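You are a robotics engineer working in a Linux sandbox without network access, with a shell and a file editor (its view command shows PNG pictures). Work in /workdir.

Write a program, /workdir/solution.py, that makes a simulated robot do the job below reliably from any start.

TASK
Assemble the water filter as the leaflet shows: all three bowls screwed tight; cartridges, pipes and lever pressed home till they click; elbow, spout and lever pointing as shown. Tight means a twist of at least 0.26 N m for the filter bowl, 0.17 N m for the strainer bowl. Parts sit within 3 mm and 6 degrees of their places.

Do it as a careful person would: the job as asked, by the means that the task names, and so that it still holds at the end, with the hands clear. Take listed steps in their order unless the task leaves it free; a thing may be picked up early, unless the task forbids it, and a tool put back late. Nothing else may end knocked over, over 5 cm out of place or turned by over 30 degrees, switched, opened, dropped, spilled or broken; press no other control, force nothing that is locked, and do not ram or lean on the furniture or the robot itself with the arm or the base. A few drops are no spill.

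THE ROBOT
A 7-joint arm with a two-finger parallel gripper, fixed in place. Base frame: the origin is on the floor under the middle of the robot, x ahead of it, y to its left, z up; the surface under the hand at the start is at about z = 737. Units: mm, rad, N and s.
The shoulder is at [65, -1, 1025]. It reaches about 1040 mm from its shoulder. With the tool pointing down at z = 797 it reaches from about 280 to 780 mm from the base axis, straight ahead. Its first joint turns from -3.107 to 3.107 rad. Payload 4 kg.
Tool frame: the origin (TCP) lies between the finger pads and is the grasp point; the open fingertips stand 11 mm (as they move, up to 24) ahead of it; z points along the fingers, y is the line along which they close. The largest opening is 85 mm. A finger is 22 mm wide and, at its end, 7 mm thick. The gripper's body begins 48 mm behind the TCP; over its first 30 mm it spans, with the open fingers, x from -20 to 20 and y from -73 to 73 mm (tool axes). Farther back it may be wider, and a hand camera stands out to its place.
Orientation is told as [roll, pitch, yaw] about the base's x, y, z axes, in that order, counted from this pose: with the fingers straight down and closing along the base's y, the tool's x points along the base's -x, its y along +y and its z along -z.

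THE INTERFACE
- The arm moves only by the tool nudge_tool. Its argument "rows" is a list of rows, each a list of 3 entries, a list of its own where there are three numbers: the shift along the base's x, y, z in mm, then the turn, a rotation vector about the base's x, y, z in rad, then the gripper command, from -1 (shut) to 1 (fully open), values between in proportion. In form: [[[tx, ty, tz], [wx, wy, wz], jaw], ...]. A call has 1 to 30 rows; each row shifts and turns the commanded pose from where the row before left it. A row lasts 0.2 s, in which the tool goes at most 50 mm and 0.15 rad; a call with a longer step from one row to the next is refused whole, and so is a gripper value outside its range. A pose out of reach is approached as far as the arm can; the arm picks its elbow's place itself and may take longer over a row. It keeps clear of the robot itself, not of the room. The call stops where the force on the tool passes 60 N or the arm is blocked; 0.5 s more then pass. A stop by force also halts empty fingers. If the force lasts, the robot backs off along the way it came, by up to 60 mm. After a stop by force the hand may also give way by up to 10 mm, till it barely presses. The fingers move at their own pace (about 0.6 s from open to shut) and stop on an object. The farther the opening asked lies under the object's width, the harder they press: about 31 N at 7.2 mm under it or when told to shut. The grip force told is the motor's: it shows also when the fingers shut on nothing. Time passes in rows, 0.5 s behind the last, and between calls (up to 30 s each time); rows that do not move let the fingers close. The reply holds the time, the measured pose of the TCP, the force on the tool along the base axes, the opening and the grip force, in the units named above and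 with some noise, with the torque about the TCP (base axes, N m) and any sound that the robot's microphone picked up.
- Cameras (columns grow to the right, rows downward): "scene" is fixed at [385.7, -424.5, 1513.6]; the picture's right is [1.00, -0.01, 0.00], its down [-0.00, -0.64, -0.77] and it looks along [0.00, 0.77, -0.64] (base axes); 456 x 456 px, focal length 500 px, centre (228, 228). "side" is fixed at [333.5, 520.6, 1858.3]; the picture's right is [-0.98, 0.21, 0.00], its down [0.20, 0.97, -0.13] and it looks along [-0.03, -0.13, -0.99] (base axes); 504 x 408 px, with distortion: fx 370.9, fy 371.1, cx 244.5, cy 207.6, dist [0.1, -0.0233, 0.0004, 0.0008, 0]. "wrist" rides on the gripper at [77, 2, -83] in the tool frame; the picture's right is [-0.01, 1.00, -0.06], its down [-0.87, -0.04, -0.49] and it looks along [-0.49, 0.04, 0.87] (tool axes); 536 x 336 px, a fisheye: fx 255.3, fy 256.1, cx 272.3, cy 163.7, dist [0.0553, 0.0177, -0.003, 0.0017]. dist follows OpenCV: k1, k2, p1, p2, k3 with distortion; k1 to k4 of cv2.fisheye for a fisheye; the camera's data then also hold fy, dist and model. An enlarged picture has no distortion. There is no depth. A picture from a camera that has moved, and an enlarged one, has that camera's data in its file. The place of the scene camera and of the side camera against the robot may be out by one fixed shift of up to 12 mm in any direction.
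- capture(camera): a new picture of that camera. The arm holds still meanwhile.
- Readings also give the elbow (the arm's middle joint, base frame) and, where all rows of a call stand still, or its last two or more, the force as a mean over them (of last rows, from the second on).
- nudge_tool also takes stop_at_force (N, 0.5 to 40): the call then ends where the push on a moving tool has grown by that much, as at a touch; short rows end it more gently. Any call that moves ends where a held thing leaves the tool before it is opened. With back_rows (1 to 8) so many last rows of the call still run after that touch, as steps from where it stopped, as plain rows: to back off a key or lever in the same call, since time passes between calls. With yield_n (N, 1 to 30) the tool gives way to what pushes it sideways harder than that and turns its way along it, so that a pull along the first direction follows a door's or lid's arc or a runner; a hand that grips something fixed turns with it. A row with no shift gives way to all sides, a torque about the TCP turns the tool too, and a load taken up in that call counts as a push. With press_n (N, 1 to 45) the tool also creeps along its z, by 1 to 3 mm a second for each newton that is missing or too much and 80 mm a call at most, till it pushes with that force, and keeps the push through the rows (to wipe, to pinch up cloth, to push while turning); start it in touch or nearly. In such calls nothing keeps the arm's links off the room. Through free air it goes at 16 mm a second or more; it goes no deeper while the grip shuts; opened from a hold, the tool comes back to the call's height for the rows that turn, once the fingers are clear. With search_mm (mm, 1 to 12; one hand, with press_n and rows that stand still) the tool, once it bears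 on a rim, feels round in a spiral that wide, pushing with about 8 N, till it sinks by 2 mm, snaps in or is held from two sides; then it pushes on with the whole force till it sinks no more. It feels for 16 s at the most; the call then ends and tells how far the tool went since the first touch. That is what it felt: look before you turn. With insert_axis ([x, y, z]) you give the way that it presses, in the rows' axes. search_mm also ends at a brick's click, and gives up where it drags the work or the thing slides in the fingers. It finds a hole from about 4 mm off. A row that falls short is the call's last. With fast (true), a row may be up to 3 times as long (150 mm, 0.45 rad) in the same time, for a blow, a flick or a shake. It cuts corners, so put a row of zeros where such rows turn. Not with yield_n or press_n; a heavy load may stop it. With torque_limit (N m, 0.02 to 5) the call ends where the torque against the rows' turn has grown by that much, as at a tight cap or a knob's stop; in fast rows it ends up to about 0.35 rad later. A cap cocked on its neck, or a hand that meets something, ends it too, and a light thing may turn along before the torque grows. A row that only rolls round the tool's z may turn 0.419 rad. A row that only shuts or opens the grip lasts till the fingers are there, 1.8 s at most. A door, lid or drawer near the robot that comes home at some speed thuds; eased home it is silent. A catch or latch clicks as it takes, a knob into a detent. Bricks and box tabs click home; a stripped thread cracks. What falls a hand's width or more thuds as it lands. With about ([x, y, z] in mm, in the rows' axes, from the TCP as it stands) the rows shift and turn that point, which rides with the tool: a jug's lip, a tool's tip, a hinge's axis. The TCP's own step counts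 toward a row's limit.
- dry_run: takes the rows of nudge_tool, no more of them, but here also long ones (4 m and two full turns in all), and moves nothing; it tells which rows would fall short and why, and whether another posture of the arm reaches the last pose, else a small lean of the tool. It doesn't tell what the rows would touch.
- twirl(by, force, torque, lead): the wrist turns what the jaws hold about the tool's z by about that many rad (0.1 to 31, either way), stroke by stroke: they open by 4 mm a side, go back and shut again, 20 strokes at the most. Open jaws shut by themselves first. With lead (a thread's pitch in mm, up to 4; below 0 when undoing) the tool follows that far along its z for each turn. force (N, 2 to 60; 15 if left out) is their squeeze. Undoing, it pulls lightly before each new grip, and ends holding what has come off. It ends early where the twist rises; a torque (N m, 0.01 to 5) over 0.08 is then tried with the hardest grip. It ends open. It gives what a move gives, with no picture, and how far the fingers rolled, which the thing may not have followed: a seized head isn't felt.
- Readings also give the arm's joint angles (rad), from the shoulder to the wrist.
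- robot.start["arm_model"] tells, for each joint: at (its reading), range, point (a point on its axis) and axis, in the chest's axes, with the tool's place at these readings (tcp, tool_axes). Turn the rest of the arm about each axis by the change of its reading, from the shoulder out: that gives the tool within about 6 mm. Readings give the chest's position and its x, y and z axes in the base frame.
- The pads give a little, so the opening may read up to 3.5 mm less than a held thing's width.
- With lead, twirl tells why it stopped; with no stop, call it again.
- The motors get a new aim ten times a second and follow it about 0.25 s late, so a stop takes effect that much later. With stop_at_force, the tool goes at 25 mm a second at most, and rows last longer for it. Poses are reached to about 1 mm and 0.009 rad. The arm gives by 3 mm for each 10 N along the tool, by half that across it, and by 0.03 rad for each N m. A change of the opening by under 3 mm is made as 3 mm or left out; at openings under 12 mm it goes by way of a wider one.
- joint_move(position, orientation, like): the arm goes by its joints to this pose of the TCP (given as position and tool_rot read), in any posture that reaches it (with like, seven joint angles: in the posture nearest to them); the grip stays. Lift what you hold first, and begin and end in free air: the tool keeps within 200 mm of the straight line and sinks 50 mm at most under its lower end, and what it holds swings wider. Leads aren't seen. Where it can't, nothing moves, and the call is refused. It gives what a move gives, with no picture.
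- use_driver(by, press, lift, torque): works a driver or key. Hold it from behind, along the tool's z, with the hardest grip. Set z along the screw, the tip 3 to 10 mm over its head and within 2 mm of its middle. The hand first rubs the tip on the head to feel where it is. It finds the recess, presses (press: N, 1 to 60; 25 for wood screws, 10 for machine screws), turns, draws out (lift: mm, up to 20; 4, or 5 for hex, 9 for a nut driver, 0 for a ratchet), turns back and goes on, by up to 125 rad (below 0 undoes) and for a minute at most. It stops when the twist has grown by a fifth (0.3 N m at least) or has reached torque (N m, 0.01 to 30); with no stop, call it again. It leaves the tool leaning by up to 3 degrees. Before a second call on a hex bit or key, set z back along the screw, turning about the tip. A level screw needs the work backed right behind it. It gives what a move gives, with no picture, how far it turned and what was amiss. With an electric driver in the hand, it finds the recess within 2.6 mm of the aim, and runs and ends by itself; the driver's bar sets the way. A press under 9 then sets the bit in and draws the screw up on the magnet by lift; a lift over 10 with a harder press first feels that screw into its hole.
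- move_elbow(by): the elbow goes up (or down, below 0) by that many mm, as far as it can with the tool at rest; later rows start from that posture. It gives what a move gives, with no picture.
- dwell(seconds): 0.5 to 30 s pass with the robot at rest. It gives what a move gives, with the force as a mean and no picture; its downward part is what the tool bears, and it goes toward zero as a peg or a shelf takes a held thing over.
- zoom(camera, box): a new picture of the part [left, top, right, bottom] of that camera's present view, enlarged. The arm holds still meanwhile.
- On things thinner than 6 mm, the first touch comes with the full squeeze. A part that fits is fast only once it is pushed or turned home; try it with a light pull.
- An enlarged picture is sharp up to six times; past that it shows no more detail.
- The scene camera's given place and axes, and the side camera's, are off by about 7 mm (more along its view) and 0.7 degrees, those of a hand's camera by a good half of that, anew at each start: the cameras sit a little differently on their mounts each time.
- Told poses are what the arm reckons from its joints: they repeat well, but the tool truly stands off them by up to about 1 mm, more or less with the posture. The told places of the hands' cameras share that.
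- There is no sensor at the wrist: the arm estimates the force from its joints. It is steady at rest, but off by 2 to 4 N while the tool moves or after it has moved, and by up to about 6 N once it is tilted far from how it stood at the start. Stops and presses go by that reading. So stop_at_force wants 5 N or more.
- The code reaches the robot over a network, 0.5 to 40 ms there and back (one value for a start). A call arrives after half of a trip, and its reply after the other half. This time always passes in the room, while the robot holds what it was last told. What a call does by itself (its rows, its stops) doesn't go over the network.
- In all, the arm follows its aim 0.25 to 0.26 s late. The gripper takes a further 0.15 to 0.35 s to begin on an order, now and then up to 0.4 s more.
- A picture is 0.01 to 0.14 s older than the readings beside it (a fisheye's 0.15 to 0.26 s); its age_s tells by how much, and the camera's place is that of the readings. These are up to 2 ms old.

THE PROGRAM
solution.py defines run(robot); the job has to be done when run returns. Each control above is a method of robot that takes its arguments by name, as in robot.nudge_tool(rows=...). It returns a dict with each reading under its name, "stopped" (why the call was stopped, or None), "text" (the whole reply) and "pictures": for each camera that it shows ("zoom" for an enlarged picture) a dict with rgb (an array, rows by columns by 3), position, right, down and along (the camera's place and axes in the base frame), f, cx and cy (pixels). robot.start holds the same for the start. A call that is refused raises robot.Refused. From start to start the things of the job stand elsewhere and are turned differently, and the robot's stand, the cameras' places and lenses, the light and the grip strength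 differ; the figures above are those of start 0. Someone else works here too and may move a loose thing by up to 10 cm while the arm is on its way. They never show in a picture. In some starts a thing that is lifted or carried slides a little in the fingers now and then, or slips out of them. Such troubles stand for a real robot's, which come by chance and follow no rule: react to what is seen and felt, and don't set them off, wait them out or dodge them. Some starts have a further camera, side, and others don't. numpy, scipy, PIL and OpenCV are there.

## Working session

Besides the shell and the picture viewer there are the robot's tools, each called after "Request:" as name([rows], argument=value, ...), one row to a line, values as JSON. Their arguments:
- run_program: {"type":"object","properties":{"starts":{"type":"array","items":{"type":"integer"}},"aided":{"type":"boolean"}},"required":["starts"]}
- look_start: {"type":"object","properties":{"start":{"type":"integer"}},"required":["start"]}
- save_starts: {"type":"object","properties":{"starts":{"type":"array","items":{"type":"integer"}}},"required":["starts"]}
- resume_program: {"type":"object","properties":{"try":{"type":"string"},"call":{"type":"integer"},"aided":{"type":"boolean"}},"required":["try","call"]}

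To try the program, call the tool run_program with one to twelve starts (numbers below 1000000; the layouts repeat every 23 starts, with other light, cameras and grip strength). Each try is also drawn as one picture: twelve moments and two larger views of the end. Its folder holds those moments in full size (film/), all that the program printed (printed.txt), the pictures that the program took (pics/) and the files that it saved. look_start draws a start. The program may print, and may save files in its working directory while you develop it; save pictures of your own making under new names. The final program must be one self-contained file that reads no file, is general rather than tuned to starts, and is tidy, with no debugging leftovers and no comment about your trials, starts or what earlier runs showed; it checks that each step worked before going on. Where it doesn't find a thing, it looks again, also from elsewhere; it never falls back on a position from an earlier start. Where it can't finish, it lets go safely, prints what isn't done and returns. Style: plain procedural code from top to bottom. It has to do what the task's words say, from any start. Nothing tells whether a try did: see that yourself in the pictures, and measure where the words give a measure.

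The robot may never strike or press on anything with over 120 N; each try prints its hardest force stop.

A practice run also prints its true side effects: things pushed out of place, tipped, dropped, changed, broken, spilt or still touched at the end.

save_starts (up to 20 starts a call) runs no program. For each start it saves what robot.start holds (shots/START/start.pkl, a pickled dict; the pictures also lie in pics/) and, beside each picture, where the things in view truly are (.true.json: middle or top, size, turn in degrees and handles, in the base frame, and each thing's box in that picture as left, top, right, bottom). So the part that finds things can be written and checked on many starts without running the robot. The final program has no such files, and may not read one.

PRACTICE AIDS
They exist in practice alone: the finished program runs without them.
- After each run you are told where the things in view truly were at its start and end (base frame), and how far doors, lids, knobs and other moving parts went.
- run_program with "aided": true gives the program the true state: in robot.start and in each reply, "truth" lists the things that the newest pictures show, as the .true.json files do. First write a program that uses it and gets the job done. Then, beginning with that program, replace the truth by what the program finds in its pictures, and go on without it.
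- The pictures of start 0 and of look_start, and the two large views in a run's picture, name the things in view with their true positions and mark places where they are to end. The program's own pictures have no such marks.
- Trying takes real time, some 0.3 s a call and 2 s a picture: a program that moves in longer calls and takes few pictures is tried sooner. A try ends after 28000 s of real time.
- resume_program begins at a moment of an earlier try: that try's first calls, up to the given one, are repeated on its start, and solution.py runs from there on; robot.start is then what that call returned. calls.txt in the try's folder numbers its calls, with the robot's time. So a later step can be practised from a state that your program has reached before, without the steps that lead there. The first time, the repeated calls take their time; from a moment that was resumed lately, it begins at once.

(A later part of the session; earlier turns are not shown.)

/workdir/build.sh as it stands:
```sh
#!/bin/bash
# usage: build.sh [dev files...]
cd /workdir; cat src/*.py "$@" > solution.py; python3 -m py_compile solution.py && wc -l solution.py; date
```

```bash
cd /workdir && ls && wc -l src/*.py && cat dev/full.py && cat dev/harness.py
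```

```text
__pycache__
base.py
build.sh
dev
ed.py
lg.sh
mont.py
ortho0.py
pics
resume.sh
runs
shots
solution.py
src
start0
t1.py
tmp
  144 src/10_geom.py
  242 src/20_arm.py
   95 src/30_camera.py
   67 src/40_edges.py
  232 src/50_room.py
  104 src/60_kit.py
  188 src/70_find.py
  194 src/75_stock.py
  186 src/80_grip.py
  159 src/85_hand.py
  318 src/90_steps.py
 1929 total
_begin, _do_step, _run = begin, do_step, run
def begin(robot): return _begin(Spy(robot))
def do_step(job, seat):
    k = [s is seat for s in STEPS].index(True); checkpoint(job, str(k)); m = job.manifold
    ok = _do_step(job, seat)
    d = difference(m, job.manifold)
    log('STEP', k, seat.kind, ok, 'manifold moved %.1f mm %.1f deg' % (np.linalg.norm(d[0]), np.degrees(d[1][2])))
    for p in job.parts.values():
        if p.seated and seat.kind in p.name and np.linalg.norm(p.pose[:2, 3] - seat_pose(job, seat, 0)[:2, 3]) < 20: peek(job, p.name, p.last)
    return ok
if 'STATE' in globals():
    def run(robot):
        job = resumed(robot); k = sum(p.seated for p in job.parts.values())
        for seat in STEPS[k:k + COUNT]:
            if not do_step(job, seat): break
        stand_clear(job)
# ---- development harness
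import pickle, time
np.set_printoptions(precision=2, suppress=True, linewidth=170)
_LOG = open('log.txt', 'w')
_N = [0, 0]
TRUTH = {}
def log(*a):
    print(*a, file=_LOG, flush=True)
_enlarge = enlarge
def enlarge(job, camera, middle, half):
    v = _enlarge(job, camera, middle, half)
    v.n = _N[0]
    d = dict(vars(v)); d['rgb'] = cv2.imencode('.png', v.rgb)[1]; d['camera'] = camera; d['truth'] = TRUTH.get('last')
    d['tag'] = '/'.join(f.name for f in traceback.extract_stack()[-5:-2])
    pickle.dump(d, open('v%04d.pkl' % _N[0], 'wb'))
    return v
class Spy:
    def __init__(s, robot):
        s.r = robot; s.start = robot.start; s.Refused = robot.Refused
    def __getattr__(s, name):
        def call(**kw):
            t = time.time()
            try:
                r = getattr(s.r, name)(**kw)
            except s.Refused as e:
                log('   REFUSED', name, e); raise
            _N[0] += 1
            TRUTH['last'] = r.get('truth')
            o = {k: v for k, v in kw.items() if k not in ('rows', 'camera', 'box')}
            if name == 'joint_move': o = 'dq=%.2f dp=%s' % (np.abs(np.array(kw['like']) - r['joint angles']).max(), (np.array(r['position']) - kw['position']).round(1))
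            if 'position' in r:
                known = ('clock', 'position', 'tool_rot', 'wrist_force', 'moment', 'width', 'gripper_force', 'joint angles', 'elbow', 'chest', 'joints allow', 'mean force')
                extra = [l for l in r['text'].split('\n') if not l.startswith(known)]
                log('   #%d %s n=%d %s t=%.0f p=%s F=%s M=%s w=%s g=%s q3=%.2f q7=%.2f %s (%.1fs)' % (_N[0], name[:5], len(kw.get('rows', [])), o or '', r['clock'], r['position'], r.get('mean force', r['wrist_force']), r['moment'], r['width'], r['gripper_force'], r['joint angles'][2], r['joint angles'][6], extra or '', time.time() - t))
            else:
                log('   #%d %s %s' % (_N[0], name, r['text'] if name != 'zoom' else ''))
            return r
        return call
import sys, base64, zlib, traceback
def _fitter(fn):
    def fit(views, kind, guess, *a, **k):
        w, q = fn(views, kind, guess, *a, **k)
        f = sys._getframe(1); who = f.f_code.co_name
        g = guess if isinstance(guess, np.ndarray) else guess[0]
        if who not in ('search', 'fit_among') and not (who == 'recheck' and q > 0.5):
            log('  fit %s%s v%s q=%.2f d=%s rot=%s' % (who, ' ' + f.f_locals['part'].name if who == 'recheck' else '', [v.n for v in views], q, (carry(w, kind.middle) - carry(g, kind.middle)).round(1), difference(g, w)[1].round(2).tolist()))
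            for v in views:
                if q < getattr(v, 'best', 0): continue
                v.best = q; im = v.rgb[..., ::-1].copy()
                for p in project(v, carry(w, outline(kind, w, v.pose[:3, 3])[0])): cv2.circle(im, tuple(int(c) for c in np.clip(p * 8, -9e4, 9e4)), 8, (0, 255, 0), -1, cv2.LINE_AA, 3)
                cv2.imwrite('f%04d.jpg' % v.n, im)
        return w, q
    return fit
fit_pose, fit_among = _fitter(fit_pose), _fitter(fit_among)
def _traced(fn):
    def call(job, *a, **k):
        r = fn(job, *a, **k); n = fn.__name__; part = a[0] if a and hasattr(a[0], 'name') else None
        s = r if isinstance(r, (bool, np.bool_, type(None), str, float)) else 'ok'
        if n == 'plan_moves': s = [(round(float(m.cost), 1), 'tilt %.0f w %.0f' % (np.degrees(angle_between(m.grip.hold[:3, 2], -Z)), m.grip.width), m.final) for m in r[:1]]
        if n == 'examine' and part.pose is not None:
            w = inverse(job.manifold) @ part.pose; s = '%s off %s foot %.1f tilt %.1f yaw %.1f' % (r, (w[:2, 3] / job.scale - a[1].place).round(1), w[2, 3] / job.scale, np.degrees(angle_between(w[:3, 2], Z)), np.degrees(bearing(w[:3, 0])))
        if n == 'clear_sweep': s = '%.2f' % r[1]
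        if n == 'put_on_seat' and job.held: s = '%s foot %s' % (r, ((inverse(job.manifold) @ held_pose(job))[:3, 3] / job.scale - [*a[0].place, 0]).round(1))
        if not (n in _QUIET and s is not None and s): log('>', n, part.name if part else '', s, '@%d' % _N[0])
        return r
    return call
_QUIET = ('travel', 'look_at', 'hover', 'inspect', 'reach_for', 'locate', 'grasp', 'see_in_hand', 'track_manifold', 'find_manifold', 'measure_manifold')
for _n in _QUIET + ('plan_moves', 'examine', 'put_on_seat', 'lay_down', 'refind_manifold', 'give_up_for_lost', 'screw_tight', 'point_and_press', 'push_from_above', 'make_room', 'press', 'clear_sweep'):
    if _n in globals(): globals()[_n] = _traced(globals()[_n])
def checkpoint(job, name):
    d = {k: v for k, v in vars(job).items() if k not in ('robot', 'reply')}
    d['lenses'] = {k: dict(c, rgb=np.zeros(c['rgb'].shape, 'u1')) for k, c in d['lenses'].items()}
    open('c_%s.pkl' % name, 'wb').write(pickle.dumps((_N[0], d))); log('== checkpoint', name, _N[0], 'real %.0f' % (time.time() - _T0))
_T0 = time.time()
def resumed(robot):
    n, d = pickle.loads(zlib.decompress(base64.b64decode(STATE)))
    job = Record(**d); job.robot = Spy(robot); _N[0] = n
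    job.kinds = kit_shapes(job.scale)
    for p in job.parts.values(): p.kind = job.kinds[p.name.rstrip(' 12')]
    rest(job)
    return job
def peek(job, name, near=None):
    if TRUTH.get('last') is None: return
    job.robot.capture(camera='scene')
    for t in TRUTH['last'] or []:
        if t['name'] in name and (near is None or np.linalg.norm(near - t['centre']) < 50): log('  TRUE', t['name'], (carry(inverse(job.manifold), t['centre']) / job.scale).round(1), 'foot %.1f' % ((t['foot_top_z'][0] - job.level) / job.scale), 'tilt', t['tilt'], 'yaw %.0f' % (t['yaw'] - np.degrees(bearing(job.manifold[:3, 0]))))
```

```bash
cd /workdir && cat src/90_steps.py
```

```text
# ---------------------------------------------------------------- the leaflet's steps

def step(kind, place, how, mouth, rest_at, home=DECK, over=None, yaws=(), top=None, pitch=None, twist=None):
    """A part's seat. Its foot meets the seat at the height `mouth`, may be let go at `rest_at` and ends at `home`;
    before that it has to pass `over` what stands there. `top` is where the part may be pushed from above."""
    return Record(kind=kind, place=place[:2], how=how, mouth=mouth, rest_at=rest_at, home=home, over=over or mouth,
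                  yaws=yaws, top=top, pitch=pitch, twist=twist)


STEPS = [
    step("seal ring", NECKS[0], "lay", 48.8, 39, top=(0, 0, 4)),
    step("seal ring", NECKS[1], "lay", 48.8, 39, top=(0, 0, 4)),
    step("white cartridge", NECKS[0], "click", 48.8, 44, top=(0, 0, 95)),
    step("black cartridge", NECKS[1], "click", 48.8, 44, top=(0, 0, 95)),
    step("filter bowl", NECKS[0], "screw", 48.8, 43.5, 37.5, over=128, pitch=3.0, twist=0.26),
    step("filter bowl", NECKS[1], "screw", 48.8, 43.5, 37.5, over=128, pitch=3.0, twist=0.26),
    step("strainer gauze", STRAINER_NECK, "stand", 44.7, 33.5),
    step("strainer bowl", STRAINER_NECK, "screw", 44.7, 38.5, 33.5, over=77, pitch=2.5, twist=0.17),
    step("link pipe", COLLETS[1:3].mean(0), "click", 53, 37, yaws=(0, np.pi), top=(0, 0, 64)),
    step("inlet elbow", COLLETS[0], "click", 53, 37, yaws=(np.pi,), top=(0, 0, 56)),
    step("tap lever", VALVE, "click", 50.5, 43, 39, yaws=(-np.pi / 2,), top=(0, 0, 21)),
    step("curved spout", COLLETS[3], "click", 53, 37, yaws=(0,), top=(33, 0, 158)),
]
DOWN = [0, 0, -1]


def seat_pose(job, seat, height, yaw=0.0):
    return job.manifold @ pose(np.array([*seat.place, height]) * job.scale, turn(Z * yaw))


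def bumps(job, part, poses):
    """For each pose of a part on the manifold: infinite where it would touch another part, else zero."""
    return np.where(gaps_of(job, part.kind.balls, np.array(poses), ("manifold", part.name)) < 2, np.inf, 0.0)


def seat_goals(job, part, seat):
    """The poses in which a part may be put on its seat, and what each costs: one that points can be turned later."""
    if len(seat.yaws) != 1:
        return [seat_pose(job, seat, seat.rest_at, yaw) for yaw in seat.yaws or np.arange(24) * np.pi / 12], 0.0
    off = np.arange(-11, 13) * np.pi / 12
    goals = [seat_pose(job, seat, seat.rest_at, yaw) for yaw in seat.yaws[0] + off]
    return goals, np.where(off == 0, 0.0, 0.6 + 0.15 * np.abs(off) + bumps(job, part, goals))


def foot_height(job, where):
    return (where[2, 3] - job.level) / job.scale


def yaw_of(job, where):
    return bearing((inverse(job.manifold) @ where)[:3, 0])


def yaw_missing(job, seat, where):
    """The turn that would make a part point as the leaflet shows."""
    return min((wrap(yaw - yaw_of(job, where)) for yaw in seat.yaws), key=abs, default=0.0)


def press(job, depth):
    """Pushes straight down on what should go that deep, firmly but within bounds. True if it clicks."""
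    before = job.clicks
    glide(job, shifted(job.aim, -Z * (depth + 19)), max((depth + 19) / 27, 1.0), stop_at_force=40)
    glide(job, shifted(job.tool, 0.5 * Z))
    return job.clicks > before


def line_up(job, seat):
    """Holds the part over its seat, with both freshly measured. Gives the yaw to lower it at, or None."""
    for attempt in range(2):
        goal = hover(job, *seat_goals(job, job.held, seat), (seat.over - seat.rest_at) * job.scale + 24)
        if goal is None:
            return None
        yaw, middle = yaw_of(job, goal), on_manifold(job, [seat.place[0] * 0.7, 0, 45])
        if track_manifold(job, [snap(job, goal[:3, 3], 120)] + second_view(job, middle, 130)):
            return yaw
        if attempt == 0 and not refind_manifold(job):
            return None
    return yaw


def put_on_seat(job, seat):
    """Sets the held part on its seat, feeling for the way in where it bears on the rim. False if it won't go."""
    for attempt in range(4):
        yaw = line_up(job, seat)
        if yaw is None:
            return False
        free = lead_to(job, seat_pose(job, seat, seat.over + 8, yaw), stop_at_force=9)
        if free and seat.over > seat.mouth:
            free = lead_to(job, seat_pose(job, seat, seat.mouth + 10, yaw), stop_at_force=9) and see_in_hand(job)
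        if free and lead_to(job, seat_pose(job, seat, seat.mouth + 3, yaw), stop_at_force=9):
            lead_to(job, seat_pose(job, seat, seat.rest_at, yaw), 1.0, stop_at_force=7)
            if foot_height(job, held_pose(job)) > seat.mouth - 2 and seat.how != "lay" and (attempt or seat.how == "screw"):
                stand_still(job, 2, press_n=8, insert_axis=DOWN, search_mm=3)
            elif job.reply["stopped"] and seat.yaws and foot_height(job, held_pose(job)) < seat.mouth - 2:
                lead_to(job, seat_pose(job, seat, seat.rest_at, yaw), 1.0, stop_at_force=16)
            if foot_height(job, held_pose(job)) < seat.mouth - 0.4 * (seat.mouth - seat.rest_at):
                return True
        glide(job, shifted(job.tool, Z * (seat.over + 15 - foot_height(job, held_pose(job))) * job.scale), 10)
    return False


def pick_up(job, part, goals, extra):
    """Finds a loose part and lifts it, in a grip that suits one of some poses. Gives the move begun, or None."""
    if not locate(job, part):
        return None
    moves = plan_moves(job, part, goals, extra)
    if not moves and goals and part.tries:
        make_room(job, part)
    moves = [move for move in moves[:8] if move.cost < moves[0].cost + 2]
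    move = moves[2 * part.tries % len(moves)] if moves else None
    if move is None or not grasp(job, part, move.start, move.grip):
        part.tries += 1
        return None
    part.tries = 0
    glide(job, shifted(job.aim, way_out(job.tool) * 60), 10)
    return move


def make_room(job, part):
    """Lays aside the loose part that is nearest to one that can't be gripped."""
    others = [other for other in job.parts.values() if other.pose is not None and other is not part
              and not (other.seated or other.racked or other.name == "pipe rack")]
    for other in sorted(others, key=lambda other: np.linalg.norm(other.last - part.last)):
        move = np.linalg.norm(other.last - part.last) < 170 and pick_up(job, other, [], 0.0)
        if move:
            lay_down(job, [move.goal])
            return


def bring(job, part, seat):
    """Takes a loose part to its seat, or a stage nearer to it. A push fit that is held true is pressed home at once."""
    move = pick_up(job, part, *seat_goals(job, part, seat))
    clicks = job.clicks
    if move and move.final and put_on_seat(job, seat):
        where = held_pose(job)
        if seat.how == "click" and held_true(move.grip) and abs(yaw_missing(job, seat, where)) < 0.04:
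            press(job, (foot_height(job, where) - seat.home) * job.scale)
        let_go(job)
        part.seated, part.fast = True, seat.how == "click" and job.clicks > clicks
    elif job.held:
        lay_down(job, [] if move.final else [move.goal])


def held_true(grip):
    """Whether a grip takes a part by its flanks, so that it neither swivels nor tips under a push."""
    return abs(grip.hold[1, 1]) > 0.8


def examine(job, part, seat):
    """Measures how a part sits on its seat. False if it isn't seen there."""
    for _ in range(2):
        views = close_views(job, part) + second_view(job, part.last, part.kind.size + 40)
        if track_manifold(job, [snap(job, part.pose[:3, 3], 150)]) or not refind_manifold(job):
            break
    height = np.clip(foot_height(job, part.pose), seat.home, seat.mouth)
    where = seat_pose(job, seat, height, yaw_of(job, part.pose))
    poses = [where @ pose(axes=turn(Z * 0.08 * k)) for k in sorted(range(-5, 6), key=abs)] if seat.yaws else [where]
    if seat.how in ("lay", "stand"):
        poses += [spun @ pose(axes=turn(Y * lean)) for spun in spins(where, 16) for lean in (0.17, 0.34)]
    shifts = (lattice((0, 1), (0, 1), (seat.home, seat.mouth + 3, 1.5)) - Z * height) * job.scale
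    where, share = fit_among(views, part.kind, poses, shifts, (1, 1, 3, 0.03, 0.03, 0.1), screens_for(job, part.name),
                             pose(where[:3, 3]))
    if share > SEEN:
        set_pose(job, part, where)
    return share > SEEN


def sits_right(job, part, seat):
    off = np.linalg.norm(part.pose[:3, 3] - seat_pose(job, seat, seat.home)[:3, 3])
    return off < 2.6 and angle_between(part.pose[:3, 2], Z) < 0.08 and abs(yaw_missing(job, seat, part.pose)) < 0.1


def point_and_press(job, part, seat):
    """Grips a part that stands loose on its seat, turns it to point as it should and presses it home."""
    grips = [grip for grip in grips_of(job, part) if held_true(grip)]
    start, missing = yaw_of(job, part.pose), yaw_missing(job, seat, part.pose)
    ways = [[seat_pose(job, seat, seat.rest_at, start + yaw) for yaw in np.linspace(0, angle, int(abs(angle) / 0.12) + 2)]
            for angle in (missing, missing - np.sign(missing) * 2 * np.pi)]
    costs = np.array([grip_costs(job, part, grips, [part.pose] + way).max(0) + (0.02 + bumps(job, part, way)).sum()
                      for way in ways])
    way, grip = np.unravel_index(costs.argmin(), costs.shape)
    if np.isinf(costs.min()) or not grasp(job, part, part.pose, grips[grip]):
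        return False
    clicked, goal = False, ways[way][-1]
    follow(job, np.array(ways[way]) @ inverse(job.within), torque_limit=0.6)
    for _ in range(3):
        if job.reply["stopped"] or not see_in_hand(job):
            break
        if abs(yaw_missing(job, seat, held_pose(job))) < 0.03:
            clicked = press(job, (foot_height(job, held_pose(job)) - seat.home) * job.scale)
            break
        glide(job, turned_about(job.aim, goal[:3, 3], Z * yaw_missing(job, seat, held_pose(job))), torque_limit=0.6)
    let_go(job)
    part.seated = True
    return clicked


def push_from_above(job, part, seat):
    """Pushes a part home with the fingertips: shut for a push fit, astride the neck for a ring. True if it clicks."""
    top, opening = carry(part.pose, np.multiply(seat.top, job.scale)), 0.0
    if seat.how == "lay":
        top, opening = seat_pose(job, seat, seat.mouth + 8)[:3, 3], 44.4 * job.scale + 3
    tools = np.array(spins(pose(top + Z * (fingertip(opening) + 3), FINGERS_DOWN), 24))
    costs = pose_costs(job, part, tools, opening) + 20 * np.abs(tools[:, :3, 0] @ part.pose[:3, 2])
    tool, clicked = tools[costs.argmin()], False
    set_jaws(job, opening)
    if np.isinf(costs.min()) or not travel(job, shifted(tool, 30 * Z)):
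        return False
    if glide(job, tool, 10, stop_at_force=9):
        if seat.how == "lay":
            glide(job, shifted(tool, Z * ((seat.home - seat.mouth - 3) * job.scale - 3)), 1.0, stop_at_force=14)
        else:
            clicked = press(job, (foot_height(job, part.pose) - seat.home) * job.scale + 3)
    rise(job)
    return clicked


def clear_sweep(job, part, place, width):
    """With the fingers down round a part: the pose where the longest clear roll begins, and how long that is."""
    tools = np.array(spins(pose(place, FINGERS_DOWN), 120))
    clear = np.isfinite(pose_costs(job, part, tools, width, -3.5)) & (np.abs(joints_for(job.arm, tools)[0][:, 6]) < 2.7)
    runs = [np.argmin(np.roll(clear, -k)) for k in range(len(tools))]
    return tools[np.argmax(runs)], (max(runs) - 1) * 2 * np.pi / len(tools)


def screw_tight(job, part, seat):
    """Screws a bowl down stroke by stroke: briskly while it runs free, then slowly till it resists.

    The twist that it has to stand, twice at one place, is well over the one asked, as the reading wavers.
    """
    width, lead = 2 * part.kind.radius - 1, seat.pitch / (2 * np.pi)
    top = seat_pose(job, seat, foot_height(job, part.pose))[:3, 3] + Z * part.kind.height
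    start, sweep = clear_sweep(job, part, top + Z * (fingertip(width) - 20), width)
    free = (foot_height(job, part.pose) - seat.home - 1.5) * job.scale / lead
    set_jaws(job, width + 10)
    if sweep < 0.5 or not travel(job, shifted(start, 45 * Z)):
        return False

    def roll(first, last, pace, **options):
        """Rolls down the thread or back; gives how far into the stroke the hand then is."""
        angles = np.linspace(first, last, int(abs(last - first) / pace) + 2)[1:]
        for some in np.array_split(angles, len(angles) // 28 + 1):
            if not follow(job, [start @ pose(Z * max(a, first) * lead, turn(Z * a)) for a in some], **options):
                break
        return some.mean() + wrap(bearing((inverse(start) @ job.tool)[:3, 0]) - some.mean())

    tight, ready = False, glide(job, start, 12, stop_at_force=9)
    while ready and not tight:
        set_jaws(job, width - 3)
        angle = roll(0.0, min(free, sweep), 0.145, torque_limit=seat.twist + 0.3) if free > 0.1 else 0.0
        if angle < sweep - 0.1:
            set_jaws(job, 0.0)
        for _ in range(4):
            if angle < sweep - 0.1 and not tight:
                angle = roll(angle, sweep - 0.05, 0.04, torque_limit=seat.twist + 0.1)
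                if job.reply["stopped"]:
                    angle = roll(angle, min(angle + 0.3, sweep + 0.03), 0.012, torque_limit=seat.twist + 0.25)
                    tight = "torque" in str(job.reply["stopped"])
        set_jaws(job, width + 10)
        free -= max(angle, 0.5)
        if not tight:
            ready = free > -10 and roll(angle, 0.0, 0.145, torque_limit=1.0) < 0.1
            start = start @ pose(Z * angle * lead)
    rise(job)
    return tight


def fasten(job, part, seat):
    """Does what a part that is on its seat still needs. True if it clicked or came tight."""
    if seat.how == "screw":
        return screw_tight(job, part, seat)
    part.tries += 1
    if seat.yaws and (part.tries % 2 or abs(yaw_missing(job, seat, part.pose)) > 0.06):
        return point_and_press(job, part, seat)
    if seat.how == "click" or seat.how == "lay" and part.tries < 3:
        return push_from_above(job, part, seat)
    part.seated, part.tries = False, 0
    return False


def do_step(job, seat):
    """Carries out one step of the leaflet, with fresh tries till it is seen to have worked. False if it never is."""
    parts = [part for part in job.parts.values() if seat.kind in part.name and not part.seated]
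    for _ in range(10):
        part = min(parts, key=lambda part: (not part.seated, part.tries, not part.strayed))
        if part.seated:
            part.fast = fasten(job, part, seat) or part.fast
        else:
            bring(job, part, seat)
        if part.seated and not (examine(job, part, seat) or examine(job, part, seat)):
            part.seated, part.strayed = False, True
        if part.seated and sits_right(job, part, seat) and (part.fast or seat.how in ("lay", "stand")):
            return True
    return False


def stand_clear(job):
    """Puts down what is held and takes the open hand up and away from the work."""
    if job.held:
        lay_down(job)
    glide(job, shifted(job.aim, Z * max(job.level + 260 - job.tool[2, 3], 1)), stop_at_force=12)
    set_jaws(job, FULL_OPENING)


def run(robot):
    left = list(STEPS)
    try:
        for _ in range(2):
            job = begin(robot)
            views = learn_room(job)
            if views:
                take_stock(job, views)
                while left and do_step(job, left[0]):
                    left.pop(0)
                break
    except robot.Refused as refusal:
        print("The robot refused a call:", refusal)
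    stand_clear(job)
    print("Not done: " + ", ".join(seat.kind for seat in left) if left else "The water filter is assembled.")
```

```bash
cd /workdir && ./build.sh dev/harness.py dev/full.py && python -c "import ast;ast.parse(open('solution.py').read())" && cat src/85_hand.py && cat lg.sh resume.sh
```

```text
2031 solution.py
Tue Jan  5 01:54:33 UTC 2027
# ---------------------------------------------------------------- taking and leaving parts

SQUEEZE = {"seal ring": 2.2, "strainer gauze": 5.0}  # mm under the width; all else takes the hardest grip


def stand_still(job, count, **options):
    note(job, job.robot.nudge_tool(rows=[[[0, 0, 0], [0, 0, 0], job.jaw]] * count, **options), None if options else job.aim)


def set_jaws(job, opening):
    job.jaw = float(np.clip(2 * opening / FULL_OPENING - 1, -1, 1))
    stand_still(job, 3)


def rise(job, height=60):
    return glide(job, shifted(job.aim, way_out(job.tool) * height), 14)


def hold(job, part, where):
    """Notes that a part is in the hand, at this pose."""
    job.held, job.within = part, inverse(job.tool) @ where
    job.load = np.column_stack([carry(job.within, part.kind.balls[:, :3]), part.kind.balls[:, 3]])
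    part.racked = part.seated = False
    set_pose(job, part, None)


def held_pose(job):
    return job.tool @ job.within


def roomy_opening(job, part, where, tool, width):
    """The widest opening, within reason, at which the fingers clear what is round a part."""
    tools = np.array([shifted(tool, way_out(tool) * height) for height in (0, 20, 40)])
    for spare in (22, 16, 12):
        opening = min(width + spare, FULL_OPENING)
        balls = np.vstack([finger_balls(opening), hand_balls(job, opening)])
        if gaps_of(job, balls, tools, (part.name, "table")).min() > 5 and clears_part(job, part.kind, inverse(where) @ tool, opening):
            return opening
    return width + 8


def reach_for(job, part, where, grip):
    """Brings the open fingers round a part, with a last look on the way. Gives the part's pose, or None."""
    tool = where @ grip.hold
    set_jaws(job, roomy_opening(job, part, where, tool, grip.width))
    if not travel(job, shifted(tool, way_out(tool) * 60)):
        return None
    rest(job)
    view = snap(job, part.last, part.kind.size + 15)
    seen, share = fit_pose([view], part.kind, where, (0.7, 0.7, 0.01, 0.001, 0.001, 0.02), screens_for(job, part.name))
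    if share < 0.36:
        return None
    if not glide(job, seen @ grip.hold, 12, stop_at_force=9):
        rise(job)
        return None
    return seen


def grasp(job, part, where, grip):
    """Grips a part. False if it isn't there, or isn't held."""
    begun = grip.askew or grip
    where = reach_for(job, part, where, begun)
    if where is None:
        return False
    set_jaws(job, grip.width - SQUEEZE.get(part.name.rstrip(" 12"), FULL_OPENING))
    if abs(job.opening + 1 - grip.width) > 4:
        set_jaws(job, max(job.opening, begun.width) + 8)
        rise(job)
        return False
    hold(job, part, where @ begun.hold @ inverse(grip.hold))
    job.grip, job.gripped = grip, job.opening
    return True


def see_in_hand(job):
    """Measures how the held part sits between the fingers. False if it is no longer there."""
    rest(job)
    kind, where = job.held.kind, held_pose(job)
    if job.opening < job.gripped - 4 and job.opening < (job.jaw + 1) * FULL_OPENING / 2 + 1.5:
        return False
    middle = carry(where, kind.balls[:, :3].mean(0))
    views = [snap(job, middle, kind.size + 25)] + second_view(job, middle, kind.size + 25)
    squash = 1 - job.opening / job.grip.width if "ring" in job.held.name else 0.0
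    oval = np.diag([1 + 0.92 * squash, 1 - squash, 1, 1])
    pads = carry(job.tool, 14 * Z)
    poses = [turned_about(where, pads, job.tool[:3, 1] * angle) @ oval for angle in sorted(np.arange(-8, 9) * 0.06, key=abs)]
    shifts = lattice((-15, 16, 2.5), (0, 1), (-15, 16, 2.5)) @ job.tool[:3, :3].T
    skew = 0.01 if kind.round else 0.03
    where, share = fit_among(views, kind, poses, shifts, (1.5, 0.5, 1.5, skew, 0.05, skew), screens_for(job, job.held.name),
                             pose(pads, job.tool[:3, :3]))
    if share > 0.38:
        hold(job, job.held, where @ inverse(oval))
    return share > 0.38


def let_go(job):
    """Opens the fingers and lifts them off the part."""
    part, where = job.held, held_pose(job)
    set_jaws(job, roomy_opening(job, part, where, job.tool, job.opening + 1))
    job.held, job.load = None, np.zeros((0, 4))
    set_pose(job, part, where)
    rise(job)


def give_up_for_lost(job):
    """Notes that the held part has left the fingers somewhere under the hand."""
    part = job.held
    part.strayed, part.last = True, np.array([*job.tool[:2, 3], job.level])
    job.held, job.load = None, np.zeros((0, 4))
    rest(job, 3)


def hover(job, goals, extra, height):
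    """Brings the held part over the handiest of some poses, and makes sure how it sits. Gives that pose, or None."""
    part = job.held
    for _ in range(4 if len(goals) else 0):
        tools = np.array(goals) @ inverse(job.within)
        turning = [np.linalg.norm(difference(job.tool, tool)[1]) for tool in tools]
        costs = np.minimum(pose_costs(job, part, tools, job.opening), pose_costs(job, part, tools, job.opening, 2.0) + 2)
        costs += extra + 0.05 * np.array(turning)
        usable = (k for k in np.argsort(costs)[:6] if np.isfinite(costs[k]))
        best = next((k for k in usable if plan_way(job, shifted(tools[k], Z * height)) is not None), None)
        if best is None:
            return None
        arrived = travel(job, shifted(tools[best], Z * height))
        if not see_in_hand(job):
            give_up_for_lost(job)
            return None
        if arrived and apart(part.kind, held_pose(job), shifted(goals[best], Z * height)) < 5:
            return goals[best]
    return None


def lead_to(job, where, step=12.0, **options):
    """Takes the held part straight to a pose."""
    return glide(job, where @ inverse(job.within), step, **options)


def lay_down(job, goals=()):
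    """Lays the held part on the worktop: at one of some poses, else at rest at a free spot, else as it is held."""
    part, where = job.held, held_pose(job)
    spots = free_spots(job, part)
    foot = np.array([*carry(where, part.kind.middle)[:2], lowest_point(part.kind, where)])
    at_rest = [like for spot in spots for lie in rests_at(job, part, spot) for like in likenesses(part, lie)]
    as_held = [spun @ shifted(where, -foot) for spot in spots for spun in spins(pose(spot), 12)]
    for poses in (goals, at_rest, as_held):
        goal = hover(job, poses, 0.0, 25)
        if not job.held:
            return
        if goal is not None:
            if lead_to(job, shifted(goal, 5 * Z), stop_at_force=8):
                lead_to(job, shifted(goal, -0.5 * Z), 1.2, stop_at_force=7)
            break
    else:
        lead_to(job, shifted(held_pose(job), Z * (job.level - lowest_point(part.kind, held_pose(job)))), stop_at_force=7)
    part.strayed = True
    let_go(job)


#!/usr/bin/env python3
# usage: lg.sh run [from-pattern [to-pattern]] : compact log
import sys,re,os
t=open(f'/workdir/runs/{sys.argv[1]}/log.txt').read()
if len(sys.argv)>2: t=t[re.search(sys.argv[2],t).start():]
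if len(sys.argv)>3 and re.search(sys.argv[3],t): t=t[:re.search(sys.argv[3],t).end()]
for l in t.split('\n'):
    if re.search(r'#\d+ (zoom|dwell|joint)',l) and not re.search(r"\[['\"]",l) or 'REFUSED' in l and 'joint_move' in l: continue
    if not os.environ.get('ALL') and re.search(r'nudge n=\d+  t=',l) and not re.search(r"\[['\"]",l) and not re.search(r'n=3 .* g=([1-9])',l): continue
    l=re.sub(r" q[37]=[-0-9.]+| t=\d+| \([0-9.]+s\)|nudge |'",'',l.strip()).replace(', ',',').replace('stop_at_force','saf')
    print(re.sub(' +',' ',l)[:int(os.environ.get('W',260))])
#!/bin/bash
# usage: resume.sh run checkpoint devfiles... ; embeds the job state, prints the call number
cd /workdir; python3 - "$1" "$2" <<'P'
import os,sys,pickle,zlib,base64
b=open(f'runs/{sys.argv[1]}/c_{sys.argv[2]}.pkl','rb').read(); print('call',pickle.loads(b)[0])
open('tmp/state.py','w').write('STATE = %r\nCOUNT = %s\n'%(base64.b64encode(zlib.compress(b)),os.environ.get('N',12)))
P
shift; shift; ./build.sh dev/harness.py tmp/state.py "$@"
```

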